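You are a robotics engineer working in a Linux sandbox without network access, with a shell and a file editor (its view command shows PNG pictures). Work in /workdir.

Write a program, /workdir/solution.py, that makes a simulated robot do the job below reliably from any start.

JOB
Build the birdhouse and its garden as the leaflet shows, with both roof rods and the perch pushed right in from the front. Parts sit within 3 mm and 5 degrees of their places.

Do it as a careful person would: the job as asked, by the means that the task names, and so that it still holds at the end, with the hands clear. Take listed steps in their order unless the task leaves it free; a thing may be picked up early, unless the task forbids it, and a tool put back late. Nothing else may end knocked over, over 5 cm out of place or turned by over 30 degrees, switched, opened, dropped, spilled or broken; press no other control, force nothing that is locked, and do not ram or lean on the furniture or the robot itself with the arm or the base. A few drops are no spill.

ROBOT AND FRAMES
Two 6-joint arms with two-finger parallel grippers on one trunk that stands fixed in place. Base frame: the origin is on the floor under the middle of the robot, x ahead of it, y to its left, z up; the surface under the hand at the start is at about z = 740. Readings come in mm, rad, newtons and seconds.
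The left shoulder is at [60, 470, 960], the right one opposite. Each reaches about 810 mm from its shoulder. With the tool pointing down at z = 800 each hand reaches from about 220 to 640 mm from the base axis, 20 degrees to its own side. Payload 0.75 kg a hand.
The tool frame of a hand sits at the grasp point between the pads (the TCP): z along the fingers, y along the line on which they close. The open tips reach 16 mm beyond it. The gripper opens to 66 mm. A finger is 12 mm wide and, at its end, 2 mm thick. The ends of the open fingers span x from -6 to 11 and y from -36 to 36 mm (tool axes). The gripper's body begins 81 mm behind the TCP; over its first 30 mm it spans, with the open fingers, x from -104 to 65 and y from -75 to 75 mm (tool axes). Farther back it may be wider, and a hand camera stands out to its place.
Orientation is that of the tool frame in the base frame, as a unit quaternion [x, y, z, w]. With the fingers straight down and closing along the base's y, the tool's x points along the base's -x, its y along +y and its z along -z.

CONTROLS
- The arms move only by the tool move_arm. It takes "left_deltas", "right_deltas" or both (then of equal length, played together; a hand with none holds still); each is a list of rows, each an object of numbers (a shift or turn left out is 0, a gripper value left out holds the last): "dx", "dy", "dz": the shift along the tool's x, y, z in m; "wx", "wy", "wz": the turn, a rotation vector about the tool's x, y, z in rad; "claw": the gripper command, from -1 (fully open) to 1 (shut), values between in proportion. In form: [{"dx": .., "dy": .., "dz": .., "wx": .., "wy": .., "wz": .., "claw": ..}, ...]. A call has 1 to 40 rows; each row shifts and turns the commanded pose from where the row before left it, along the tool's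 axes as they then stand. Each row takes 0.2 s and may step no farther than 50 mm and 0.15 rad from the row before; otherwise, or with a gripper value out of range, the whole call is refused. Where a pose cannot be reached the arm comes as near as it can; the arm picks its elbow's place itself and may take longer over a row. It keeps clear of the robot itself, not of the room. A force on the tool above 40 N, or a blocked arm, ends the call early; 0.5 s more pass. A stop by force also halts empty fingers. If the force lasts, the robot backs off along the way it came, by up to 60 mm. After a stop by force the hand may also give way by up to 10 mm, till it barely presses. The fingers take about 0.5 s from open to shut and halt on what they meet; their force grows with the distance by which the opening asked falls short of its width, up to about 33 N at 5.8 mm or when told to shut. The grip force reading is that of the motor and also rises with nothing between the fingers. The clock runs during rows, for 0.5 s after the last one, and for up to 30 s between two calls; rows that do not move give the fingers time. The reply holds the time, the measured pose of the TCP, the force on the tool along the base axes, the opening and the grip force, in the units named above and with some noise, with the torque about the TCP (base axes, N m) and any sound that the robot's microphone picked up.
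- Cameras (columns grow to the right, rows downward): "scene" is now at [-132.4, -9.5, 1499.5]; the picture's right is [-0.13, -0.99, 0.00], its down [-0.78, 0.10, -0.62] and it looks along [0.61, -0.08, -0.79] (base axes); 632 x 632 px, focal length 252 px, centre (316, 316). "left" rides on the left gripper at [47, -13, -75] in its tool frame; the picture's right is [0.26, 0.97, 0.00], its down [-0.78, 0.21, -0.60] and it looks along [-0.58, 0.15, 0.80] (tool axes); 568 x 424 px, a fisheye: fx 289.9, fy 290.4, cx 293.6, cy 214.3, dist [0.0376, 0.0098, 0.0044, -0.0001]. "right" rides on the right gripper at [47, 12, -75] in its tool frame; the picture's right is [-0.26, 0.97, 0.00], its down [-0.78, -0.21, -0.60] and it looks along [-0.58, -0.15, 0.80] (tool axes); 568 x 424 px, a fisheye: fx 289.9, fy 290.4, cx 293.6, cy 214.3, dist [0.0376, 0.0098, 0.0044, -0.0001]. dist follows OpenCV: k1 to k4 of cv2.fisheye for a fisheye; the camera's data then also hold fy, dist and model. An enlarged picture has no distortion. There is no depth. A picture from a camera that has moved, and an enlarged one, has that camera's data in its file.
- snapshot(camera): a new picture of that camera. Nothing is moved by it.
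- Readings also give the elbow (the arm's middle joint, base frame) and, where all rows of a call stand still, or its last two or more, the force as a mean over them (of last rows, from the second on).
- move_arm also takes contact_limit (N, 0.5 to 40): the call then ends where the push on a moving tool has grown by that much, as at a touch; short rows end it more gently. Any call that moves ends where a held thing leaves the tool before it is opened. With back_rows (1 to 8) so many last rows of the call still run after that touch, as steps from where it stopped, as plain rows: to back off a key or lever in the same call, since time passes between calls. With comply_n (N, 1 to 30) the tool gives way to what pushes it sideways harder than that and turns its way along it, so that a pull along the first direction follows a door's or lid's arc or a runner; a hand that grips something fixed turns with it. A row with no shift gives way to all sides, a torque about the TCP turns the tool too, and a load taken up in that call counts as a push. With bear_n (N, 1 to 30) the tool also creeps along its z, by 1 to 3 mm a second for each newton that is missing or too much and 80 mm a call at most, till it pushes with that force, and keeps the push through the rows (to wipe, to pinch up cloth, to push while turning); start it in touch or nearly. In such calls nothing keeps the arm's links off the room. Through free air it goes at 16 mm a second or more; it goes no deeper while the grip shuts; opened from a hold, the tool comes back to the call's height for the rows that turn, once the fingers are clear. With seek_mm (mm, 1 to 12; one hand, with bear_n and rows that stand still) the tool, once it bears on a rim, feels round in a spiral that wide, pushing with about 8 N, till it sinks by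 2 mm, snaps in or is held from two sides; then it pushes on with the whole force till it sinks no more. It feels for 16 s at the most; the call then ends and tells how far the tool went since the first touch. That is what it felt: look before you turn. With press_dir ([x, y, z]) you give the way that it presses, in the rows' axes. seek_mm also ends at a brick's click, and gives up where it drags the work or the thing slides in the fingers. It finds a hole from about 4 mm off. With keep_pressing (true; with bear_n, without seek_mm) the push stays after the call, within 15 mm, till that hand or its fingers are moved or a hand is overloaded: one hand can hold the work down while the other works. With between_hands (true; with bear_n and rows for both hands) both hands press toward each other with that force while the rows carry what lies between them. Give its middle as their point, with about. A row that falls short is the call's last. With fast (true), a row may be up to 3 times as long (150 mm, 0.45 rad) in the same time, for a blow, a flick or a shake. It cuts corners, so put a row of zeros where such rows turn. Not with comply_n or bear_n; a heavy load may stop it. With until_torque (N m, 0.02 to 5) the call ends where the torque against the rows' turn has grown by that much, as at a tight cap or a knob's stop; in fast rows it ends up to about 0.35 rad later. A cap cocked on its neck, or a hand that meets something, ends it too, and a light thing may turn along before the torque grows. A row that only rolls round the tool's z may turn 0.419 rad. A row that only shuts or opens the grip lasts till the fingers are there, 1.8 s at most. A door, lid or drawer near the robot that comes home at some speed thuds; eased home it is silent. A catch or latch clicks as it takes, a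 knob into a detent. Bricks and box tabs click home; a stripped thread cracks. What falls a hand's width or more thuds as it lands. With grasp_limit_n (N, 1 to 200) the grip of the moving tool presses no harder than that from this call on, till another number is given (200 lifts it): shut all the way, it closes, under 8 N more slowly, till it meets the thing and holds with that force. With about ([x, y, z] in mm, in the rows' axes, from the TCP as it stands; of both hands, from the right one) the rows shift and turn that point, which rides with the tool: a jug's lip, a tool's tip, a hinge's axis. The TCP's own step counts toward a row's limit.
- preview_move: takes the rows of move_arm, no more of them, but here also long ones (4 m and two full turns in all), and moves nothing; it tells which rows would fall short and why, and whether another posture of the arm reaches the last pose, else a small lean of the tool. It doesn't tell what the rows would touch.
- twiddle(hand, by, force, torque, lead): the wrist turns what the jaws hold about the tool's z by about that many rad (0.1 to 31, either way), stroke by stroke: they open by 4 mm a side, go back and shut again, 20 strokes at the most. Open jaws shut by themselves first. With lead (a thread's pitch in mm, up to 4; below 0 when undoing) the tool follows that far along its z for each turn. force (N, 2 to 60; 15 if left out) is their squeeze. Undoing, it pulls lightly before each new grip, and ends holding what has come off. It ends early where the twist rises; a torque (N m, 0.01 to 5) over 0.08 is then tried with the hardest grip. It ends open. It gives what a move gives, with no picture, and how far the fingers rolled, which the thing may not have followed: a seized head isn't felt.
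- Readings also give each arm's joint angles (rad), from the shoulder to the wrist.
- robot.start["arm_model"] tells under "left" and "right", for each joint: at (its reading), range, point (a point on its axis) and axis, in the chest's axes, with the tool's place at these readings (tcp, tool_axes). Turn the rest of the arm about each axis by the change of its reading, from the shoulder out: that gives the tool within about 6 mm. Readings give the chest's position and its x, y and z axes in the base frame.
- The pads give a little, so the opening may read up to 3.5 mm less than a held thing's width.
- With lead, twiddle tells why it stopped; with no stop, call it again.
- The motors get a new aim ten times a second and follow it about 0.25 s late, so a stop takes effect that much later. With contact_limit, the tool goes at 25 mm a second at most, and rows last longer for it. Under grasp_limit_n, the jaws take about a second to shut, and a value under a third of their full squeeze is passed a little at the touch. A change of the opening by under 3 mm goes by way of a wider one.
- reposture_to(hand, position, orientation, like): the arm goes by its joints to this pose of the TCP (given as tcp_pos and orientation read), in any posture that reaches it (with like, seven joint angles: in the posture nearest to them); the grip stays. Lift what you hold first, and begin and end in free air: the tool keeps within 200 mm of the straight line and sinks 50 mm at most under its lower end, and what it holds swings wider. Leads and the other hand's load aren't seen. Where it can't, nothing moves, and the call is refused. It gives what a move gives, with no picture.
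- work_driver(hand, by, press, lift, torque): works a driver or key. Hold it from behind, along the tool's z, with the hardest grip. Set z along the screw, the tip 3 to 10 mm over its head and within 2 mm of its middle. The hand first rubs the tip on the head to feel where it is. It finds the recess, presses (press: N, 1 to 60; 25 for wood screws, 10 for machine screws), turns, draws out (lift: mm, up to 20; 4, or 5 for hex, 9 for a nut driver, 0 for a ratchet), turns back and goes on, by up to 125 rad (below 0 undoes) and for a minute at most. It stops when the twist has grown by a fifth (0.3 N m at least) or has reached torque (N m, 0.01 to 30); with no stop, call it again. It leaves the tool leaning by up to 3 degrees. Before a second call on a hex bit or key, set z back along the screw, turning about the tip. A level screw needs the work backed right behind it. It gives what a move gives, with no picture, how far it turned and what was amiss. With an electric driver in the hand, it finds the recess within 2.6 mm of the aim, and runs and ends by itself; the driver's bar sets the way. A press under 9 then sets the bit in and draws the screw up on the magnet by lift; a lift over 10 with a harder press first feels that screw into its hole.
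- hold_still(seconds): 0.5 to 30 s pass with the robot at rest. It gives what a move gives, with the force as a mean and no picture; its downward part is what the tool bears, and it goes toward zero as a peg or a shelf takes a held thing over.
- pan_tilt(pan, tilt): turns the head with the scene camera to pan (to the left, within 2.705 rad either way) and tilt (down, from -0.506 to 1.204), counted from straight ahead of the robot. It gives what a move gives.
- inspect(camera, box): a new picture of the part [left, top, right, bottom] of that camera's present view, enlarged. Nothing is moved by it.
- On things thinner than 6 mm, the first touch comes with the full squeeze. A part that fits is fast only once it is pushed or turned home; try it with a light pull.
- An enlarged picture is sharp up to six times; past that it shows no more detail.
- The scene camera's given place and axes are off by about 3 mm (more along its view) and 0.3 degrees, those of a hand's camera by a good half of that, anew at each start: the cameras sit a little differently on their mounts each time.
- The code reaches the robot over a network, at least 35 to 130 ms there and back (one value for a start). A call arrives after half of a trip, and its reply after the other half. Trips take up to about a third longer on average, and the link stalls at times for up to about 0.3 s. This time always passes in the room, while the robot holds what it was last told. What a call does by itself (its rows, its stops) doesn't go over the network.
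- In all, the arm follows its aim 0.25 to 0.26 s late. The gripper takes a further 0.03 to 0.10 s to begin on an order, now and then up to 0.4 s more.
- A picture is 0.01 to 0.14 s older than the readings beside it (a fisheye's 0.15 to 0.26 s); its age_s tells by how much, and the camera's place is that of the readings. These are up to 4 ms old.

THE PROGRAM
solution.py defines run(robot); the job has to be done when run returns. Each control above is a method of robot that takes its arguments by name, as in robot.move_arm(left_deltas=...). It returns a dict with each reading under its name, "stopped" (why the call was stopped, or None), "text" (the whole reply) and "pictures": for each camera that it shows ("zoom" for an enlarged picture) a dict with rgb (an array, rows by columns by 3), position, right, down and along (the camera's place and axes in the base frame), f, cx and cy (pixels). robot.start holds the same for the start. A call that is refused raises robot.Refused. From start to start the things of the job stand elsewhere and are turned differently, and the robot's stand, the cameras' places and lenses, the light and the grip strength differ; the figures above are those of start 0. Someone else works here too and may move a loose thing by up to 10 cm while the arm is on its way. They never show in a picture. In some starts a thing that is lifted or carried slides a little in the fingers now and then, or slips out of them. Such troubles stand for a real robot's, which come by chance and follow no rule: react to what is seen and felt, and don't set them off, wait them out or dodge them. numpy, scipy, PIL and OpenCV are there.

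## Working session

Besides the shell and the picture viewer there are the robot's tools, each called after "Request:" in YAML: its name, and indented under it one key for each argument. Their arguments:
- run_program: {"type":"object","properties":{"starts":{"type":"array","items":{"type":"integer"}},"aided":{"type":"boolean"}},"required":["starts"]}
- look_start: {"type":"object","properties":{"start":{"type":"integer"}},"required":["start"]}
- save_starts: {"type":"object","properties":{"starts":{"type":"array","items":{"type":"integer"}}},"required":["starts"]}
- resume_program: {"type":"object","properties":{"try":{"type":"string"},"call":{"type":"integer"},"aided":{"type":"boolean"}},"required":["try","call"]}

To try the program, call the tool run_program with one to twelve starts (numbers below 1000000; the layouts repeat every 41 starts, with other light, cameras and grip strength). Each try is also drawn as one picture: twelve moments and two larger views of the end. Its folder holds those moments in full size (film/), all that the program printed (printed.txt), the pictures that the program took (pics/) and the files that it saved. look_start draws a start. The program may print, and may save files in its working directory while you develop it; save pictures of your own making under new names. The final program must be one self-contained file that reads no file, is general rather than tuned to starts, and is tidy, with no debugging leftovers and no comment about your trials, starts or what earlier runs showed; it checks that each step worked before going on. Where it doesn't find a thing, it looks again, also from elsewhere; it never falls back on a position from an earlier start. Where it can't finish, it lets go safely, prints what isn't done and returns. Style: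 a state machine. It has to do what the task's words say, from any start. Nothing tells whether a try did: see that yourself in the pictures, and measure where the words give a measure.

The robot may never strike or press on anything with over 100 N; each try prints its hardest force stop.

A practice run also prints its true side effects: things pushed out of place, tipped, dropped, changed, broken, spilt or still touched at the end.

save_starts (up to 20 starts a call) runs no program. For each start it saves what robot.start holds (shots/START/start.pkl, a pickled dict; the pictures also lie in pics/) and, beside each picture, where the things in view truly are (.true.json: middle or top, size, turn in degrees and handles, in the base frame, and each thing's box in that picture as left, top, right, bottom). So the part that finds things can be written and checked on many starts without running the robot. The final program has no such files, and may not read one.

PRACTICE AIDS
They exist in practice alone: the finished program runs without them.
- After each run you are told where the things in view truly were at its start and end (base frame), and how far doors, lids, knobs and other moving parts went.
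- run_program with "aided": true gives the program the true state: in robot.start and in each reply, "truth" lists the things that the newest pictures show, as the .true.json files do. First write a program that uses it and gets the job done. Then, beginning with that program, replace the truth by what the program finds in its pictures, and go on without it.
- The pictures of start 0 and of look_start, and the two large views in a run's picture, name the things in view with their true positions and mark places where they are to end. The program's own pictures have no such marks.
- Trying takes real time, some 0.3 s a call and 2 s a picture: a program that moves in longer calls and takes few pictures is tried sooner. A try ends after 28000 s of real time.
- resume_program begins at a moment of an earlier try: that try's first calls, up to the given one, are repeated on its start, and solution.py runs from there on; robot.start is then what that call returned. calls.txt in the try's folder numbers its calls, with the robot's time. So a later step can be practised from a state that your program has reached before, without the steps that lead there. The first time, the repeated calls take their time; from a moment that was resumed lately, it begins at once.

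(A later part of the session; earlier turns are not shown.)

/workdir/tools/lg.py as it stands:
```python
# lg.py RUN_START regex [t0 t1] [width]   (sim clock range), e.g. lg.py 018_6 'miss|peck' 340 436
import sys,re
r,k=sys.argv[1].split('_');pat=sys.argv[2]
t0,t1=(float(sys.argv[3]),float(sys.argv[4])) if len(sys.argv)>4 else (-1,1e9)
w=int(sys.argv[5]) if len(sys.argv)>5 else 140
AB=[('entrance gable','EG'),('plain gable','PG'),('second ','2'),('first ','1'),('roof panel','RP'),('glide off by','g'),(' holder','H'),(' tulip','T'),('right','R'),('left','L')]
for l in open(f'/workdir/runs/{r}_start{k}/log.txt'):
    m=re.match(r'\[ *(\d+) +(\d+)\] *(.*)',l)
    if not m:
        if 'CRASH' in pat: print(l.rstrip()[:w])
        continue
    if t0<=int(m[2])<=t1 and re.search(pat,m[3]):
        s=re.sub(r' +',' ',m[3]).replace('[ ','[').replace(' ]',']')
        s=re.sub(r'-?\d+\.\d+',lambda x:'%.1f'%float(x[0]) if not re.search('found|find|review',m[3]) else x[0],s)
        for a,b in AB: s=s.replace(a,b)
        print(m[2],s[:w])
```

View /workdir/runs/030_start70/film.png

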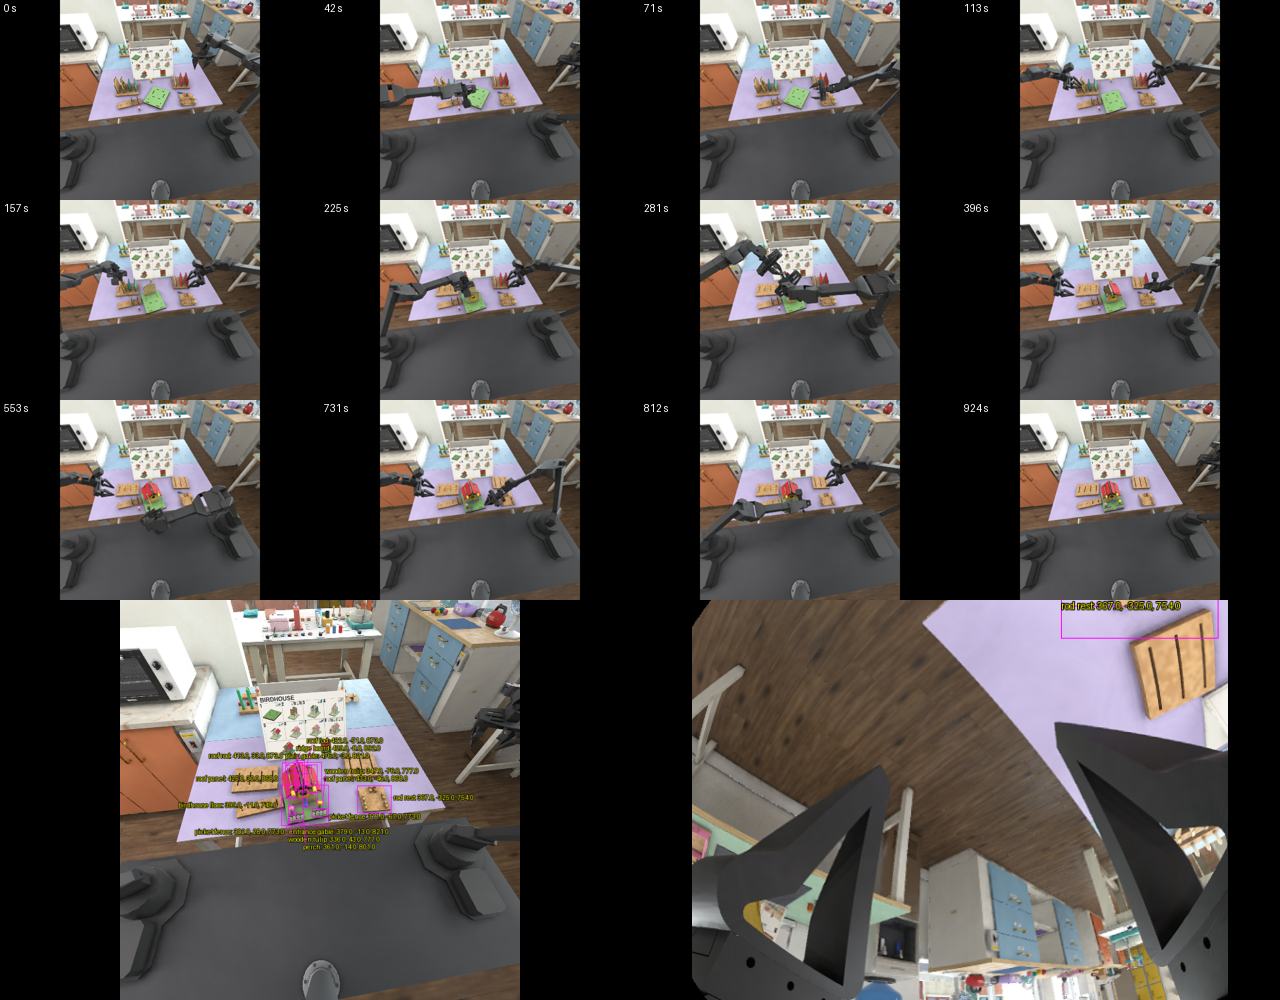

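```bash
cd /workdir && cat src/i_job.py
```

```text
# ---------------------------------------------------------------- the job

# A transfer that costs more than this is a reason to think of sliding the floor.
EASY = 2.5
TRIES_A_GRIP = 4
MOST_SETBACKS, MOST_DRAGS, MOST_PUSHES, MOST_STATES = 9, 14, 12, 400


class Job:
    """The state machine. Each state is a method that returns the next one; a setback leads to `recover`."""

    def __init__(self, robot):
        self.bench = Bench(robot)
        self.world, self.arms, self.eyes = self.bench.world, self.bench.arms, self.bench.eyes
        self.steps = leaflet_steps(self.world["floor"])
        self.seats = [seat for step in self.steps for seat in step]
        self.boards = [seat for seat in self.seats if seat.name.endswith(("gable", "wall"))]
        self.ridge = next(seat for seat in self.seats if seat.name == "ridge")
        self.pins = [seat for seat in self.seats if seat.name.endswith(("rod", "perch"))]
        self.world.homes += [(seat.shape, seat.base, seat.local) for seat in self.seats]
        self.plan, self.trouble, self.failures, self.lost_at = None, None, [], {}
        self.counts = Counter()
        self.bearable = -1

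    @property
    def troubles(self):
        return Setback, self.eyes.robot.Refused, ValueError

    def run(self, state):
        for _ in range(MOST_STATES):
            note("state", self, state.__name__)  #DBG
            try:
                state = state()
            except self.troubles as trouble:
                print(f"{state.__name__}: {trouble}")
                log("SETBACK", state.__name__, trouble, "" if isinstance(trouble, Setback) else __import__("traceback").format_exc())  #DBG
                self.counts["setbacks"] += 1
                self.trouble, state = trouble, self.recover
            if state is None or self.counts["setbacks"] > MOST_SETBACKS:
                break
        self.finish()

    def parts_for(self, seat):
        if seat.part is not None:
            return [seat.part]
        return [part for part in self.world.things.values()
                if part.shape is seat.shape and all(other.part is not part for other in self.seats)]

    def work(self):
        """The open seats in their order, each with a part for it."""
        pairs = {}
        for seat in self.seats:
            if not seat.done:
                pairs[next(part for part in self.parts_for(seat) if part not in pairs)] = seat
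        return list(pairs.items())

    def choices(self):
        """The parts and open seats of the leaflet's present step."""
        step = next((step for step in self.steps if not all(seat.done for seat in step)), [])
        return [(part, seat) for seat in step if not seat.done for part in self.parts_for(seat)]

    def wanted(self):
        """The things whose places must be known for the present step."""
        return [self.world[name] for name in BASES] + [part for part, _ in self.choices()]

    def tries(self):
        """How often the present plan has met a setback."""
        return sum(failed is self.plan for failed in self.failures)

    def forget(self, thing):
        """Marks a thing's place as unknown, so that it is sought again."""
        if thing.known:
            self.lost_at[thing] = thing.middle
        thing.parent = thing.local = None
        self.unseat(thing)

    def unseat(self, part):
        for seat in self.seats:
            if seat.part is part:
                seat.part, seat.done = None, False

    def make_room(self):
        """Takes the other arm out of the way of the planned pick."""
        plan = self.plan
        self.bench.watch(plan.arm.other, plan.arm.solve(pick_stages(plan.part.pose @ plan.grip), plan.flip))

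    def survey(self):
        """Finds the table and the kit with the arms out of the view."""
        for arm in self.arms:
            self.bench.stand_aside(arm)
        self.eyes.survey()
        self.counts["surveys"] += 1
        return self.choose

    def calibrate(self):
        """Lets each arm learn from its camera where its hand truly is."""
        for arm in self.arms:
            self.bench.stand_aside(arm.other)
            self.bench.calibrate(arm)
        self.counts["calibrations"] += 1
        return self.choose

    def choose(self):
        """Decides what to move next."""
        self.plan = None
        if not self.counts["surveys"]:
            return self.survey
        self.eyes.review()
        if any(arm.held is not None for arm in self.arms):
            return self.resume
        choices = self.choices()
        if not all(thing.known for thing in self.wanted()):
            return self.seek
        if not choices:
            return self.verify
        if not self.counts["calibrations"]:
            return self.calibrate
        self.plan = cheapest(plan_transfer(self.world, self.arms, *choice, self.failures) for choice in choices)
        if self.bearable < np.inf and (self.plan is None or self.plan.cost > self.bearable):
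            return self.arrange
        if self.plan is None or self.plan.cost > HANDOVER_COST + 0.5:
            relays = [plan_relay(self.world, self.arms, *choice, self.failures) for choice in choices]
            self.plan = cheapest([self.plan, *relays])
        return self.dislodge if self.plan is None else self.pick

    def resume(self):
        """Goes on with the part that a hand holds, once the other hand has set a leaning board upright."""
        arm, choices = next(arm for arm in self.arms if arm.held is not None), self.choices()
        self.plan = arm.errand
        if self.plan.seat not in self.seats or any(seat is self.plan.seat for _, seat in choices):
            return self.bring
        mending = cheapest(plan_transfer(self.world, [arm.other], part, seat, self.failures)
                           for part, seat in choices if part is seat.part)
        self.plan = mending or self.plan
        return self.put_down if mending is None else self.pick

    def seek(self):
        """Looks for a missing thing with the arms aside, then from the hands: where it was last, then all over."""
        thing = next(thing for thing in self.wanted() if thing.local is None)
        for arm in self.arms:
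            self.bench.stand_aside(arm)
        self.eyes.review()
        spots = [(arm, (self.world.near_edge + 220, y * arm.sign), 420) for arm in self.arms for y in (300, 40)]
        if thing in self.lost_at:
            spot = self.lost_at[thing]
            spots = [(arm, spot, 330) for arm in sorted(self.arms, key=lambda arm: -arm.sign * spot[1])] + spots
        for arm, spot, distance in spots:
            if not thing.known and spot[1] * arm.sign > -150:
                with contextlib.suppress(Setback):
                    self.bench.scout(arm, thing, spot, distance)
        if not thing.known:
            raise Setback(f"the {thing.name} is nowhere to be seen")
        return self.choose

    def dislodge(self):
        """Pushes a part that no hand can fetch to a better spot."""
        part = self.choices()[0][0]
        self.bearable = -1
        self.counts["pushes"] += 1
        if part.parent is None and self.counts["pushes"] <= MOST_PUSHES:
            self.plan = plan_push(self.world, self.arms, part)
        if self.plan is None:
            self.counts["dead ends"] += 1
            self.forget(part)
            raise Setback(f"no hand can bring the {part.name} to its place")
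        log("  plan push", part.name, self.plan.slide, self.plan.cost)  #DBG
        self.make_room()
        self.bench.push(self.plan)
        self.forget(part)
        return self.choose

    def arrange(self):
        """Slides the floor toward where the hands reach the coming seats, clearing tulips from its way first."""
        reluctance = 1.5 + 0.25 * sum(seat.done for seat in self.seats) - 2 * self.counts["dead ends"]
        way, tulips = plan_drag(self.world, self.arms, self.work(), reluctance)
        self.plan = cheapest(plan_parking(self.world, self.arms, tulip, self.failures) for tulip in tulips)
        if self.plan is not None:
            return self.pick
        if not tulips and self.counts["drags"] < MOST_DRAGS:
            self.plan = plan_leg(self.world, self.arms, way, self.failures)
        if self.plan is None:
            self.bearable = np.inf
            return self.choose
        self.counts["drags"] += 1
        self.counts["dead ends"] = 0
        note("plan", self.plan)  #DBG
        self.make_room()
        self.bench.drag(self.plan)
        self.bearable = EASY if len(self.plan.slide) == len(way) else -1
        return self.choose

    def pick(self):
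        """Takes the part; one that is already in line with its seat is only gripped, to be pushed home."""
        plan = self.plan
        note("plan", plan)  #DBG
        self.make_room()
        self.bench.take(plan)
        if plan.seat.part is not plan.part:
            self.bench.lift(plan.arm)
            return self.bring
        self.unseat(plan.part)
        self.counts[plan.seat] += 1
        miss = plan.seat.miss(plan.part.pose)
        in_line = miss.aside < 3 and miss.turned < 8 * DEG
        return self.place if in_line and self.counts[plan.seat] % 3 and not plan.passes_on else self.withdraw

    def withdraw(self):
        """Takes the held part out of its seat for a new try; one that sticks is left there."""
        arm = self.plan.arm
        if not self.bench.withdraw(arm, self.plan.seat):
            return self.release
        if isinstance(self.trouble, Unseen) and self.tries() > 1:
            self.bench.stand_aside(arm)
        if self.tries() < TRIES_A_GRIP and arm.other.held is None and not self.ridge.done:
            self.plan = None
            return self.check_boards
        self.eyes.review()
        return self.bring if self.tries() < TRIES_A_GRIP else self.put_down

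    def bring(self):
        """Carries the part to its seat, if this hand can put it in as it is held."""
        plan = self.plan
        placing = None if plan.passes_on else plan_placing(self.world, plan.arm, plan.seat, self.tries())
        if placing is None:
            return self.pass_on if plan.arm.other.held is None else self.put_down
        self.bench.bring(plan.arm, plan.seat, *placing)
        return self.place

    def pass_on(self):
        """Gives the part to the other hand, which can bring it to its seat."""
        giving = self.plan._replace(grip=inverse(self.plan.part.local))
        holds = rate_holds(self.world, self.arms, giving.part, giving.seat)
        taking, held_out = plan_handover(self.world, giving, holds)
        if taking is None:
            raise Setback(f"the {giving.part.name} cannot go in as it is held")
        note("plan", taking)  #DBG
        try:
            self.bench.hand_over(giving, held_out, taking)
        finally:
            if taking.arm.held is not None:
                self.plan = taking
        return self.bring

    def put_down(self):
        """Lays a part that is badly held on the table, to find and pick it afresh."""
        arm, part = self.plan.arm, self.plan.part
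        self.bench.set_down(arm)
        self.forget(part)
        return self.choose

    def place(self):
        """Puts the part into its seat."""
        self.bench.insert(self.plan.arm, self.plan.seat)
        return self.release

    def release(self):
        """Lets go of the part in its seat."""
        plan = self.plan
        plan.seat.part = plan.part
        self.bench.let_go(plan.arm, min(plan.width + 6, plan.opening), plan.seat.base)
        return self.check

    def measure(self, seat, millimetres, degrees):
        """Looks whether a seat's part sits within these bounds; if not, the seat is open again."""
        seat.done = False
        self.bench.oversee(seat.part, seat)
        if seat.holds(seat.part.pose, millimetres, degrees):
            seat.part.local, seat.done = seat.local, True

    def check(self):
        """Looks whether the part sits."""
        seat, self.plan = self.plan.seat, None
        if seat not in self.seats:
            self.bench.oversee(seat.part, seat)
            return self.choose
        self.measure(seat, 2, 1.5 if seat in self.boards else 3.5)
        if not seat.done:
            raise Setback(f"the {seat.name} does not sit right")
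        log("DONE", seat.name)  #DBG
        self.counts["setbacks"], self.counts["dead ends"], self.bearable = 0, 0, EASY
        seat.part.sighted = seat.part.pose
        if seat in self.pins and all(pin.done for pin in self.pins):
            return self.check_pins
        return self.check_boards if seat in self.boards else self.choose

    def check_boards(self):
        """Looks whether the boards that the ridge does not yet tie still stand upright."""
        for seat in self.boards:
            if seat.done and (seat.part.sighted is None or not seat.holds(seat.part.sighted, 2, 1.5)):
                self.measure(seat, 2, 1.5)
                log("LEANS", seat.name, not seat.done)  #DBG
        return self.choose

    def check_pins(self):
        """Looks whether the rods and the perch are still right in, since pushing one jogs the others."""
        for seat in self.pins:
            if self.counts[seat] < 2:
                self.measure(seat, 1.5, 4)
                log("JOGGED", seat.name, not seat.done)  #DBG
        return self.choose

    def verify(self):
        """Measures every part of the finished house; those that others do not lock can still be put right."""
        for arm in sorted(self.arms, key=lambda arm: norm(arm.hand.pose[:3, 3] - self.world["floor"].middle)):
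            self.bench.watch(arm)
        for seat in reversed(self.seats):
            with contextlib.suppress(Unseen):
                self.measure(seat, 2.5, 4.2)
            if not seat.done and seat in self.pins + self.steps[-1]:
                return self.choose
        return None

    def recover(self):
        """Gets the hand out of where it is and forgets what has turned out wrong."""
        plan, bench = self.plan, self.bench
        if isinstance(self.trouble, Unseen) and all(arm.held is not self.trouble.thing for arm in self.arms):
            self.counts[self.trouble.thing] += 1
            if self.counts[self.trouble.thing] % 2 == 0:
                self.forget(self.trouble.thing)
        if plan is not None:
            self.failures.append(plan)
        for arm in self.arms:
            if arm.held is not None and arm.gap < arm.errand.width - 4:
                self.forget(arm.held)
                arm.held = None
            if arm.held is None and arm.shut:
                bench.let_go(arm, arm.gap + 4.5)
            bench.back_off(arm)
        if plan is None:
            return self.choose
        if plan.arm.held is not None:
            return self.withdraw
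        self.plan = None
        bench.stand_aside(plan.arm)
        return self.choose

    def finish(self):
        """Takes the hands clear and tells what is not done."""
        for arm in self.arms:
            try:
                self.bench.back_off(arm)
                if arm.held is not None:
                    self.bench.set_down(arm)
                self.bench.stand_aside(arm)
            except self.troubles as trouble:
                print(f"finish: {trouble}")
        missing = [seat.name for seat in self.seats if not seat.done]
        print("Not done: " + ", ".join(missing) + "." if missing else "The birdhouse and its garden are built.")


def run(robot):
    job = Job(robot)
    job.run(job.survey)
```

```bash
cd /workdir && python3 tools/lg.py 030_70 '.' 836 930 200 2>&1| head -60; python3 tools/lg.py 030_70 'yellow|site|plan floor' 0 692 200 2>&1 | grep -v ' fit ' | head -40
```

```text
837 fit 131 0.1s yellowT 195/35% | moved R hand 2.3mm 0.2d (1.8s), yellowT 4.6mm 5.0d (1.7s)
837 fit 132 0.1s yellowT 188/41% | moved R hand 1.9mm 0.4d (0.6s), yellowT 9.8mm 2.2d (1.3s)
837 fit 133 0.1s yellowT 181/43% | moved R hand 4.3mm 2.2d (1.0s), yellowT 14.4mm 7.7d (0.8s)
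837 find yellowT [(266, 0.57, [633.0, -25.0, 748.0], -92), (262, 0.56, [632.0, -26.0, 748.0], -3), (261, 0.6, [633.0, -25.0, 748.0], 45)]
837 fit 134 0.0s yellowT 174/87% | moved yellowT 1.4mm 0.7d (0.4s)
837 fit 135 0.0s yellowT 194/87% | moved 
837 fit 136 0.0s yellowT 185/86% | moved yellowT 1.4mm 0.6d (0.3s)
837 fit 137 0.0s yellowT 182/88% | moved yellowT 1.2mm 0.6d (0.3s)
837 fit 138 0.0s yellowT 187/85% | moved 
837 fit 139 0.0s yellowT 194/84% | moved 
837 found yellowT [632.44 -25.94 766.84] -123.89 0.87
837 SETBACK pick the yellowT has moved 
837 STATE recover call 579
844 STATE choose call 580
844 STATE pick call 581
844 plan yellowT -> yellowT R cost 3.9 pad [0. -0. 37.] z [0.5 0.7 -0.5] xz -0.9 flip 1
851 fit 140 0.0s yellowT 171/87% | moved 
851 learn R 30 L over [-0.1 -0.4 0.2] [0.0 -0.1 0.0]
851 surprise [-0.6 -0.0 0.4]
853 g [2.2 0.3 2.4] [2.2 1.4 -1.] 36.1
855 g [1.0 0.0 0.5] [-1.6 -0.5 -0.4] 36.1
857 g [-0.0 -0.2 -0.7] [-1.5 -1.5 -0.8] 36.1
857 closed in yellowT [0.0 0.2 0.7]
858 gripped yellowT 20.7
860 g [0.6 0.4 -0.9] [2.7 2.2 -3.1] 20.7
861 g [0.6 -0.1 -0.7] [-1.9 -0.4 -1.1] 20.7
861 STATE bring call 590
867 STATE place call 591
867 fit 141 1.8s yellowT 197/89% floor 235/80% EG 383/88% 2wall 20/93% 1wall 55/95% ridge 75/86% 1RP 127/92% 2RP 149/82% 1rod 121/89% 2rod 97/89% perch 127/96% 1fence 279/93% 2fence 164/95% pinkT 139/93% 
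867 learn L 20 L over [-0.2 -0.3 -0.0] [-0.0 -0.0 -0.1]
867 learn R 31 L over [-0.1 -0.1 0.1] [-0.1 0.1 0.1]
867 miss yellowT [27.7 1.3 0.4] [0.8 1.1 27.7 0.2 0.4 0.2] pad [-0.3 0.1 36.]
870 g [-0.2 0.5 -1.9] [2.6 1.4 -3.3] 20.7
872 g [-0.1 -0.2 -0.8] [-0.7 -1. -1.5] 20.7
872 peck 8 1 [2.2 0.3 0.2]
874 g [0.5 0.7 2.5] [-2.2 -1.4 1.] 20.7
874 peck None 1 [0.0 1.0 0.3]
874 fit 142 1.5s yellowT 154/89% floor 239/73% EG 403/87% 2wall 19/87% 1wall 22/100% ridge 63/84% 1RP 105/92% 2RP 146/78% 1rod 65/96% 2rod 92/90% perch 107/94% 1fence 290/93% 2fence 152/96% pinkT 135/98% 
874 learn L 20 L over [-0.3 -0.3 0.3] [-0.0 0. -0.1]
874 learn R 31 L over [-0.1 -0.0 0.1] [-0.1 0.1 0.1]
874 miss yellowT [0.0 0.1 0.8] [-0.2 0.1 0.0 -0.5 -0.7 -0.0] pad [-0.3 0.2 36.0]
874 STATE release call 600
880 g [-0.2 -0.3 -0.8] [0.8 0.8 -2.8] 28.4
880 STATE check call 603
880 fit 143 1.6s yellowT 281/95% floor 267/77% EG 372/88% 2wall 13/100% 1wall 36/98% ridge 45/88% 1RP 105/91% 2RP 116/90% 1rod 64/95% 2rod 89/93% perch 144/95% 1fence 306/94% 2fence 204/91% pinkT 154/98% 
880 learn L 20 L over [-0.2 -0.3 -0.1] [-0.0 -0.0 -0.1]
880 learn R 32 L over [-0.2 -0.1 -0.0] [-0.1 0.1 0.0]
880 miss yellowT [0.0 0.2 0.4] [-0.1 0.2 0.0 -0.4 -0.1 -0.0] pad [-55.9 57.7 10.5]
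880 DONE yellowT
880 STATE choose call 606
880 STATE verify call 607
886 fit 144 1.6s yellowT 288/96% floor 303/79% EG 332/87% 2wall 17/99% 1wall 33/100% ridge 45/88% 1RP 105/92% 2RP 100/90% 1rod 65/95% 2rod 86/93% perch 128/93% 1fence 325/91% 2fence 209/96% pinkT 156/97% 
886 learn L 20 L over [-0.1 -0.2 -0.1] [0.0 -0.0 -0.1]
886 learn R 32 L over [-0.4 0.1 -0.5] [-0.0 0.0 0.0]
886 miss yellowT [0.1 0.3 0.4] [-0. 0.3 0.1 -0.2 -0.3 0.] pad [-56.0 57.6 10.4]
886 fit 145 1.5s pinkT 321/99% floor 301/79% EG 337/86% 2wall 35/100% ridge 33/82% 1RP 94/86% 2RP 114/90% 1rod 65/98% 2rod 58/100% perch 132/89% 1fence 174/93% 2fence 334/91% yellowT 136/98% | moved perch
886 learn L 20 L over [-0.0 -0.2 0.3] [0. -0.1 -0.0]
886 learn R 32 L over [-0.5 0.0 -0.3] [-0.1 0.0 0.0]
886 miss pinkT [0.1 0.1 0.1] [0.0 -0.0 0.1 -0.1 0.1 0.] pad [64.0 58. 10.1]
886 fit 146 1.0s 1fence 319/91% floor 271/78% EG 198/85% ridge 26/81% 1RP 67/85% 2RP 49/79% 1rod 40/100% 2rod 59/100% perch 110/91% 2fence 269/90% pinkT 177/96% yellowT 281/95% | moved perch 0.5mm 1.6d (3
6 find yellowT [(112, 0.25, [631.0, -25.0, 748.0], 95), (108, 0.21, [630.0, -26.0, 748.0], -36), (101, 0.21, [631.0, -25.0, 748.0], -74)]
6 find yellowT [(136, 0.31, [637.0, -26.0, 744.0], -165), (125, 0.49, [669.0, -30.0, 748.0], -28), (122, 0.48, [672.0, -29.0, 744.0], 164)]
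6 found yellowT [635.17 -26.08 764.76] -165.64 0.89
71 site [392. -23.6] -76.8 score 22.4 now [50.4] [0.4 0.2 1. 4.4 0.2 0.5 1. 0. 0.4 2.5 2.5 4.7 0.1 7.3]
71 plan floor -> 3 R cost 0.0 pad [70. 25. 0.] z [0. -0. -1.] xz -0.0 flip 1
234 site [390.5 -20.5] -78.2 score 21.0 now [21.0] [4.5 0.2 0.9 0.9 0.3 0.6 2.5 2.5 4.7 0.1 6.8]
```

```bash
cd /workdir && sed -n 1,340p src/f_plan.py
```

```text
# ---------------------------------------------------------------- keeping clear

def side_points(shape):
    """A grid of points on each side face of a shape."""
    share = np.linspace(0, 1, 7)[:, None, None]
    a, b, c, d = np.moveaxis(shape.quads, 1, 0)
    low, high = a + share * (b - a), d + share * (c - d)
    return np.unique((low + share[:, None] * (high - low)).reshape(-1, 3).round(1), axis=0)


PROBES = {SHAPES["finger"]: side_points(SHAPES["finger"])}


def probes(shape):
    """Points that stand for a shape's surface in tests of clearance."""
    if shape not in PROBES:
        PROBES[shape] = np.vstack([shape.outline_points(np.clip(shape.radius / 11, 4, 20)), shape.skin()[0][::2]])
    return PROBES[shape]


def teeters(body):
    """Whether a thing is a loose tulip, which the least touch may topple."""
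    return body.parent is None and body.name.endswith("tulip")


def clearance(shape, frames, obstacles, table=True):
    """For each pose of a shape, its distance from the obstacles and the table; 25 mm at most."""
    result = np.full(len(frames), 25.0)
    middles = place_of(frames, shape.middle)
    low = middles[:, 2] < TABLE_Z + shape.radius + 25
    if table and low.any():
        result[low] = np.minimum(carry(frames[low], probes(shape))[..., 2].min(1) - TABLE_Z, 25)
    for body in obstacles:
        back = inverse(body.pose)
        beyond = np.abs(carry(back, middles) - body.shape.middle) - (body.shape.high - body.shape.low) / 2
        near = norm(np.maximum(beyond, 0)) < shape.radius + 20
        if near.any():
            distances = body.shape.distance(carry(back @ frames[near], probes(shape)))
            result[near] = np.minimum(result[near], distances.min(1) - 5 * teeters(body))
    return result


def hand_room(tools, gaps, things, touched=None):
    """The room to spare around palm and fingers in each tool pose; the fingers may meet the touched thing."""
    others = [thing for thing in things if thing is not touched]
    fingers = [clearance(SHAPES["finger"], tools @ frame, others) for frame in finger_frames(gaps)]
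    return np.minimum.reduce([clearance(SHAPES["palm"], tools, things) - 4, *fingers])


def deck_room(tools):
    """The room to spare, in each pose of the tool, over what the robot keeps between its hand and its own body."""
    corners = np.unique(SHAPES["palm"].quads.reshape(-1, 3), axis=0)
    return SHAPES["deck"].distance(carry(tools, corners)).min(-1) - 14


def arm_room(arm, joints, things):
    """The room to spare around forearm and wrist, and what the robot, going by its readings, keeps to its body."""
    _, fore, wrist, _ = arm.frames(joints)
    return np.minimum.reduce([clearance(SHAPES["forearm"], fore, things) - 10,
                              clearance(SHAPES["wrist"], wrist, things) - 8,
                              deck_room(arm.shoulder @ link_frames(joints)[3])])


def room(world, arm, joints, more=()):
    """The room to spare around a whole arm and its load in each posture."""
    own = [arm.held, *arm.limbs, *arm.fingers]
    things, tools = [body for body in [*world.known(), *world.links, *more] if body not in own], arm.tool(joints)
    spare = np.minimum(arm_room(arm, joints, things), hand_room(tools, arm.gap, things))
    return spare if arm.held is None else np.minimum(spare, clearance(arm.held.shape, tools @ arm.held.local, things))


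def tightness(spare):
    """The cost of having only so much room to spare."""
    return np.where(spare < 0.3, np.inf, 2.5 * np.maximum(1 - spare / 6, 0) ** 2)


def strain(joints):
    """How awkward each posture of sequences (.. x n x 6) is for fine work; infinite where it can't be reached."""
    margin, bend = np.minimum(joints - JOINT_LOW, JOINT_HIGH - joints), np.abs(joints[..., 4])
    cost = (6 * np.maximum(0.25 - margin, 0).sum(-1) + 2 * np.maximum(1.0 - joints[..., 2], 0)
            + 6 * np.maximum(0.4 - bend, 0))
    leap = np.abs(np.diff(joints, axis=-2, prepend=joints[..., :1, :])).max(-1)
    return np.where((margin < 0.03).any(-1) | (bend < 0.15) | (leap > 1.2), np.inf, cost)


def easiest(arm, poses):
    """For sequences of tool poses (m x n), the joints and the worst strain with the better bend of the wrist."""
    joints = np.stack([arm.solve(poses, flip, 0) for flip in (1, -1)])
    costs = strain(joints).max(-1) + np.array([[0], [0.7]])
    better = np.argmin(costs, 0), np.arange(len(poses))
    return joints[better], costs[better]


def displaced(joints, offset):
    """The posture with the hand shifted by about this offset."""
    frame = link_frames(joints)[3]
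    wrist = place_of(frame, -HAND * Z)
    moved = wrist + offset
    moved[:2] *= min(1, np.sqrt(max(max(norm(wrist), 590) ** 2 - moved[2] ** 2, 1)) / norm(moved[:2]))
    result = joints_for(pose(moved - wrist) @ frame, np.sign(joints[4]))
    if np.abs(result - joints)[3:].max() > 1 or not within_limits(result):
        result[3:] = joints[3:]
    return np.clip(result, JOINT_LOW, JOINT_HIGH) if offset.any() else joints


def way_up(world, arm, joints):
    """The steep direction in which the hand leaves a posture with the most room."""
    ways = [Z] + [Z + lean * turn(Z, angle)[:3, 0] for lean in (0.4, 1) for angle in np.arange(8) * np.pi / 4]
    postures = np.array([displaced(joints, way * height) for way in ways for height in (15, 35, 60, 90)])
    return ways[np.argmax(np.minimum(room(world, arm, postures), 13).reshape(len(ways), -1).sum(1))]


# How high a route may rise over its start and over its goal.
DETOURS = ((0, 0), (40, 40), (90, 40), (40, 90), (110, 110), (170, 110), (110, 170), (190, 190), (270, 270))


def route(world, arm, goal):
    """Corners in joint space that take an arm and its load to the goal posture clear of everything."""
    ends = np.array([arm.joints, goal])
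    spare_at_ends, places = room(world, arm, ends), link_frames(ends)[3][:, :3, 3]
    leave, arrive = way_up(world, arm, arm.joints), way_up(world, arm, goal)
    options = []
    for first, second in DETOURS:
        corners = np.array([arm.joints, displaced(arm.joints, leave * first / 2), displaced(arm.joints, leave * first),
                            displaced(goal, arrive * second), displaced(goal, arrive * second / 2), goal])
        path = np.vstack([np.linspace(a, b, int(np.abs((b - a) * (40, 40, 40, 16, 20, 10)).max()) + 2)[1:]
                          for a, b in zip(corners, corners[1:])])
        away = norm(link_frames(path)[3][:, None, :3, 3] - places)
        wanted = np.minimum((spare_at_ends - 1.5 + 0.1 * np.maximum(away - 30, 0)).min(1), 14)
        shortfall = (wanted - room(world, arm, path)).max()
        if shortfall <= 0:
            return corners[1:]
        options.append((shortfall, corners[1:]))
    shortfall, corners = min(options, key=lambda option: option[0])
    log("  route short by", shortfall, spare_at_ends)  #DBG
    if shortfall > 9:
        raise Setback(f"the {arm.side} arm has no clear way")
    return corners


def vantage(world, arm, target, distance, azimuth, elevation, roll=0.0, more=()):
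    """The posture that has a hand's camera look at a point from about this far and this direction."""
    changes = np.array(list(itertools.product(np.arange(-3, 4) * 0.3, np.arange(-2, 4) * 0.2, np.arange(-3, 4) * 0.4,
                                              (0, 0.25, 0.6))))
    around, up = azimuth + changes[:, 0], np.clip(elevation + changes[:, 1], 0.15, 1.5)
    out = np.c_[np.cos(around) * np.cos(up), np.sin(around) * np.cos(up), np.sin(up)]
    eyes = pose(target + out * distance * (1 + changes[:, 3:]), axes(-out, -Z)) @ turn(Z, roll + changes[:, 2])
    tools = eyes @ inverse(pose(arm.camera.local[:3, 3], axes((-0.3, 0.08 * arm.sign, 0.95), X)))
    joints = arm.solve(tools, 1, 1)
    costs = strain(joints[:, None])[:, 0] + (changes ** 2 * (2, 4, 1, 4)).sum(1)
    for index in np.array_split(np.argsort(costs)[:min(np.isfinite(costs).sum(), 300)], 15):
        clear = room(world, arm, joints[index], more) >= 14 if len(index) else np.zeros(0, bool)
        if clear.any():
            return joints[index[np.argmax(clear)]]
    raise Setback(f"the {arm.side} hand cannot get a view")


# ---------------------------------------------------------------- grips and seats

HALF_TURN = turn(Z, np.array([0, np.pi]))
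ACROSS = turn(Z, np.pi / 2)
ALL_ROUND = np.arange(24) * 15 * DEG
STANDOFF, LIFT, HOVER = 50.0, 28.0, 18.0


def tip_reach(tilt):
    """How far the fingertips reach beyond the pads' middle in a direction at this tilt from their own."""
    return 6.3 * abs(np.cos(tilt * DEG)) + 5.5 * abs(np.sin(tilt * DEG))


def board_grips(spots, opening=18, step=7.5):
    """Grips on a board's faces from rows of (x, z, least tilt, most tilt, best tilt, cost)."""
    return [(shift(x, 0, z) @ turn(Y, np.pi + tilt * DEG), cost + ((tilt - best) / 45) ** 2, 6, opening)
            for x, z, least, most, best, cost in spots for tilt in np.arange(least, most + 1, step)]


def round_grips(frame, spots, sink, spare):
    """Grips across a turned part from rows of (place on its axis, width, least, most and best tilt, cost).

    The fingertips reach no more than `sink` beyond the axis.
    """
    return [(frame @ shift(min(sink - tip_reach(90 - tilt), 0), 0, z) @ turn(Y, tilt * DEG),
             cost + ((tilt - best) / 45) ** 2, width, width + spare)
            for z, width, least, most, best, cost in spots for tilt in range(least, most + 1, 15)]


def pinch_grips(frame, width, opening, sink, cost, tilts=range(-45, 46, 15)):
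    """Grips from above the frame that close along its y and reach so far under its origin."""
    return [(frame @ shift(z=tip_reach(tilt) - sink) @ turn(Y, np.pi + tilt * DEG),
             cost + (tilt / 40) ** 2, width, opening) for tilt in tilts]


def flat_grips(spots):
    """Grips on the edges of a board that lies flat, from rows of (x, z, angle of the pinch from x, width, opening)."""
    return [grip for x, z, angle, width, opening in spots for side in ((1, -1) if x else (1,))
            for grip in pinch_grips(shift(side * x, 3, z) @ turn(Y, side * angle) @ pose(rotation=np.c_[Z, X, Y]),
                                    width, opening, 4.8, 3, range(-30, 31, 15))]


def both_sides(grips):
    return [(twin @ frame, *rest) for frame, *rest in grips for twin in HALF_TURN]


class Kind:
    """How things of one shape are handled.

    A grip is given as the pads' pose on the thing, its cost, the width there and the fingers' opening for it.
    The twins are the turns that leave the thing the same; the noses are the points that go in first.
    The spare grips serve only to pass the thing to the other hand.
    """

    def __init__(self, twins, noses, grips, spare_grips=()):
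        pads, self.costs, self.widths, self.openings = (np.repeat(column, 2, 0) for column in zip(*grips, *spare_grips))
        pads[1::2] = pads[1::2] @ HALF_TURN[1]
        self.grips, self.twins, self.noses = twins @ (pads @ pose(-PAD))[:, None], twins, noses
        self.spare = np.arange(len(pads)) >= 2 * len(grips)


def floor_grips():
    """Pinches between a slot and the floor's edge."""
    bars = [bar for side in (-1, 1) for bar in [(shift(70.075 * side, HOUSE_Y - 5) @ ACROSS, 29.85, 0),
                                                (shift(48 * side, -100.575), 8.85, 0.5),
                                                (shift(28 * side, 92.575), 24.85, 1)]]
    return [grip for frame, width, cost in bars for grip in pinch_grips(frame, width, width + 4.4, 5.8, cost)]


GABLE_SPOTS = [(0, 116, 0, 60, 0, 0), (36, 92, -30, 75, 20, 2)]
GABLE_SIDES = [(44, 50, 45, 120, 75, 0.5)]
GABLE_TABS = [(-28, 0, -8), (28, 0, -8)]
LUG_PINCH = (42.1, 115.2, PITCH, 20, 28)
TULIP = Kind(turn(Z, ALL_ROUND), [(0, 0, -8)], round_grips(np.eye(4), [(37, 22, 90, 180, 165, 0)], 8, 14),
             round_grips(np.eye(4), [(15, 8, 90, 105, 90, 0.5), (-5, 8, 0, 75, 30, 5)], 5, 12))
KINDS = {SHAPES[name]: kind for name, kind in {
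    "floor": Kind(HALF_TURN[:1], [], floor_grips()),
    "plain gable": Kind(HALF_TURN, GABLE_TABS, board_grips(GABLE_SPOTS),
                        board_grips(GABLE_SIDES, step=15) + flat_grips([LUG_PINCH])),
    "entrance gable": Kind(HALF_TURN[:1], GABLE_TABS, both_sides(board_grips(GABLE_SPOTS, 24)), both_sides(
        board_grips(GABLE_SIDES, step=15) + flat_grips([LUG_PINCH, (34.9, 80, 0, 40.2, 52)]))),
    "wall": Kind(HALF_TURN, [(-20, 0, -8), (20, 0, -8)],
                 board_grips([(0, 81, 0, 60, 0, 0), (12, 82, -45, 45, 0, 0.3), (22, 83, -45, 45, 0, 0.8)]),
                 board_grips([(34, 72, 15, 60, 45, 0.3), (33, 40, 45, 120, 90, 0.3)], step=15)
                 + flat_grips([(24.9, 60, 0, 37.2, 45), (0, 78.8, np.pi / 2, 24.5, 33)])),
    "ridge": Kind(HALF_TURN, [(-47, 0, 0), (47, 0, 0)], board_grips([(0, 29, 0, 60, 0, 0), (13, 36, -60, 60, 0, 0.7)]),
                  board_grips([(48, 32, 15, 135, 75, 0.3), (25, 12, 135, 225, 180, 0.5)], step=15)
                  + flat_grips([(30, 26, np.pi / 2, 52, 62), (58, 4, 0, 14.1, 18.8)])),
    "roof": Kind(np.concatenate([HALF_TURN, HALF_TURN @ turn(X, np.pi)]), [(-47, 0, 0), (47, 0, 0)],
                 board_grips([(53.5 + tip_reach(90 - tilt), z, tilt, tilt, 70, z / 60)
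                              for z in (0, 12, 24, 34) for tilt in np.arange(30, 91, 7.5)]),
                 board_grips([(15, 30, -45, 45, 0, 0.3)], step=15) + flat_grips([(57.65, 0, 0, 14.7, 19.4)])),
    "rod": Kind(turn(Y, ALL_ROUND), [(0, 128, 0)], round_grips(LYING, [(-10, 14, 15, 90, 45, 0)], 5, 9),
                round_grips(LYING, [(50, 6, 60, 120, 90, 0.5)], 3.5, 12)),
    "perch": Kind(turn(Y, ALL_ROUND), [(0, 16, 0)],
                  round_grips(LYING, [(-32, 13, 15, 75, 45, 0.2), (-19, 13, 30, 90, 45, 0)], 3.5, 9),
                  round_grips(LYING, [(9, 8, 90, 135, 105, 0.5)], 3.5, 9)
                  + pinch_grips(shift(y=-12), 56, 66, 3.5, 1, [0])),
    "fence": Kind(HALF_TURN, [(-14, 0, -8), (14, 0, -8)],
                  board_grips([(0, 23, 0, 60, 0, 0), (8, 24, -60, 60, 0, 0.3), (23, 24, -45, 75, 15, 1.2)])
                  + pinch_grips(shift(z=21) @ ACROSS, 60, 66, 7, 0.7, range(0, 61, 15)),
                  board_grips([(23, 8, 105, 150, 120, 0.5)], step=15)
                  + flat_grips([(0, 14, 0, 60, 66), (8, 14.75, np.pi / 2, 46.5, 56)])),
    "pink tulip": TULIP,
    "yellow tulip": TULIP,
}.items()}


Miss = namedtuple("Miss", "out aside turned")


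class Seat:
    """A place for a part on a base, and the way out of it.

    The gates tell how far out along that way the part meets a narrow opening.
    A swerve is a sideways shift that the way takes on between two such depths.
    """

    def __init__(self, name, shape, base, local, gates, out=Z, swerve=(0 * Z, (0, 1))):
        self.name, self.shape, self.base, self.local = name, shape, base, local
        self.gates, self.out, self.swerve, self.hover = gates, out, swerve, max(gates[0] + HOVER, swerve[1][1] + 6)
        self.part, self.done = None, False

    @property
    def way(self):
        return self.base.pose[:3, :3] @ self.out

    def pose_at(self, depth):
        aside = np.multiply.outer(np.interp(depth, self.swerve[1], (0, 1)), self.swerve[0])
        return self.base.pose @ pose(np.multiply.outer(depth, self.out) + aside) @ self.local

    def stages(self, grips):
        """For each grip the tool's poses when hovering, half way in, home and drawn back."""
        poses = self.pose_at([self.hover, self.hover / 2, 0]) @ grips[..., None, :, :]
        return np.concatenate([poses, poses[..., -1:, :, :] @ shift(z=-STANDOFF)], -3)

    def miss(self, frame, points=None):
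        """How far a part's noses, or these points, are out along the way and aside of it, and how far it is turned."""
        points = points or KINDS[self.shape].noses
        places = carry(frame, points)
        out = (places - carry(self.pose_at(0), points)) @ self.way
        aside = norm(np.cross(places - carry(self.pose_at(out.mean()), points), self.way))
        turned_by = step_of(inverse(self.pose_at(0)) @ frame)[3:] * (1 - self.shape.axis)
        return Miss(out.max(), aside.max(), norm(turned_by))

    def holds(self, frame, millimetres, degrees):
        out, aside, turned_by = self.miss(frame, [self.shape.middle])
        return np.hypot(out, aside) < millimetres and turned_by < degrees * DEG


def leaflet_steps(floor):
    """The seats that each step of the leaflet fills."""
    def seat(name, shape, *more):
        return Seat(name, SHAPES[shape], floor, *more)

    sides = (("left", -1), ("right", 1))
    return [
        [seat("back gable", "plain gable", shift(y=BACK_Y), [8.5])],
        [seat("front gable", "entrance gable", shift(y=FRONT_Y), [8.5])],
        [seat(name + " wall", "wall", shift(52 * side, HOUSE_Y) @ ACROSS, [126.5, 8.5], Z, (-9 * side * X, (11.5, 120)))
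         for name, side in sides],
        [seat("ridge", "ridge", shift(0, HOUSE_Y, 107.7) @ ACROSS, [27, 14.6, 12.3])],
        [seat(name + " roof panel", "roof", shift(y=HOUSE_Y) @ slope(side) @ pose(3 * Z, np.c_[Y, Z, X]), [20],
              slope(side)[:3, 2]) for name, side in sides],
        [seat(name + " rod", "rod", shift(y=HOUSE_Y - 65) @ slope(side) @ shift(z=EYE_HEIGHT), [113, 19], -Y,
              (6 * slope(side)[:3, 2], (116, 140))) for name, side in sides],
        [seat("perch", "perch", shift(0, FRONT_Y - 9, 44), [16], -Y)],
        [seat(name + " fence", "fence", shift(48 * side, -93), [8.5]) for name, side in sides]
        + [seat(name, name, shift(60 * side, -58), [8]) for name, side in (("pink tulip", -1), ("yellow tulip", 1))],
    ]


# ---------------------------------------------------------------- planning

# A plan for one hand to move a part: into a seat, to the other hand (passes_on), or over the table (slide).
Transfer = namedtuple("Transfer", "cost arm part seat grip width opening flip passes_on slide", defaults=[False, None])
HANDOVER_COST, MOST_HINDRANCE = 3.0, 5.0
# The poses in which a part may change hands.
MEETINGS = pose((370, 0, 1040), Rotation.from_quat(RANDOM.normal(size=(1500, 4))).as_matrix())


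def pick_stages(tools):
    """The tool's poses around grips: standing off, half way, gripping and lifted."""
```

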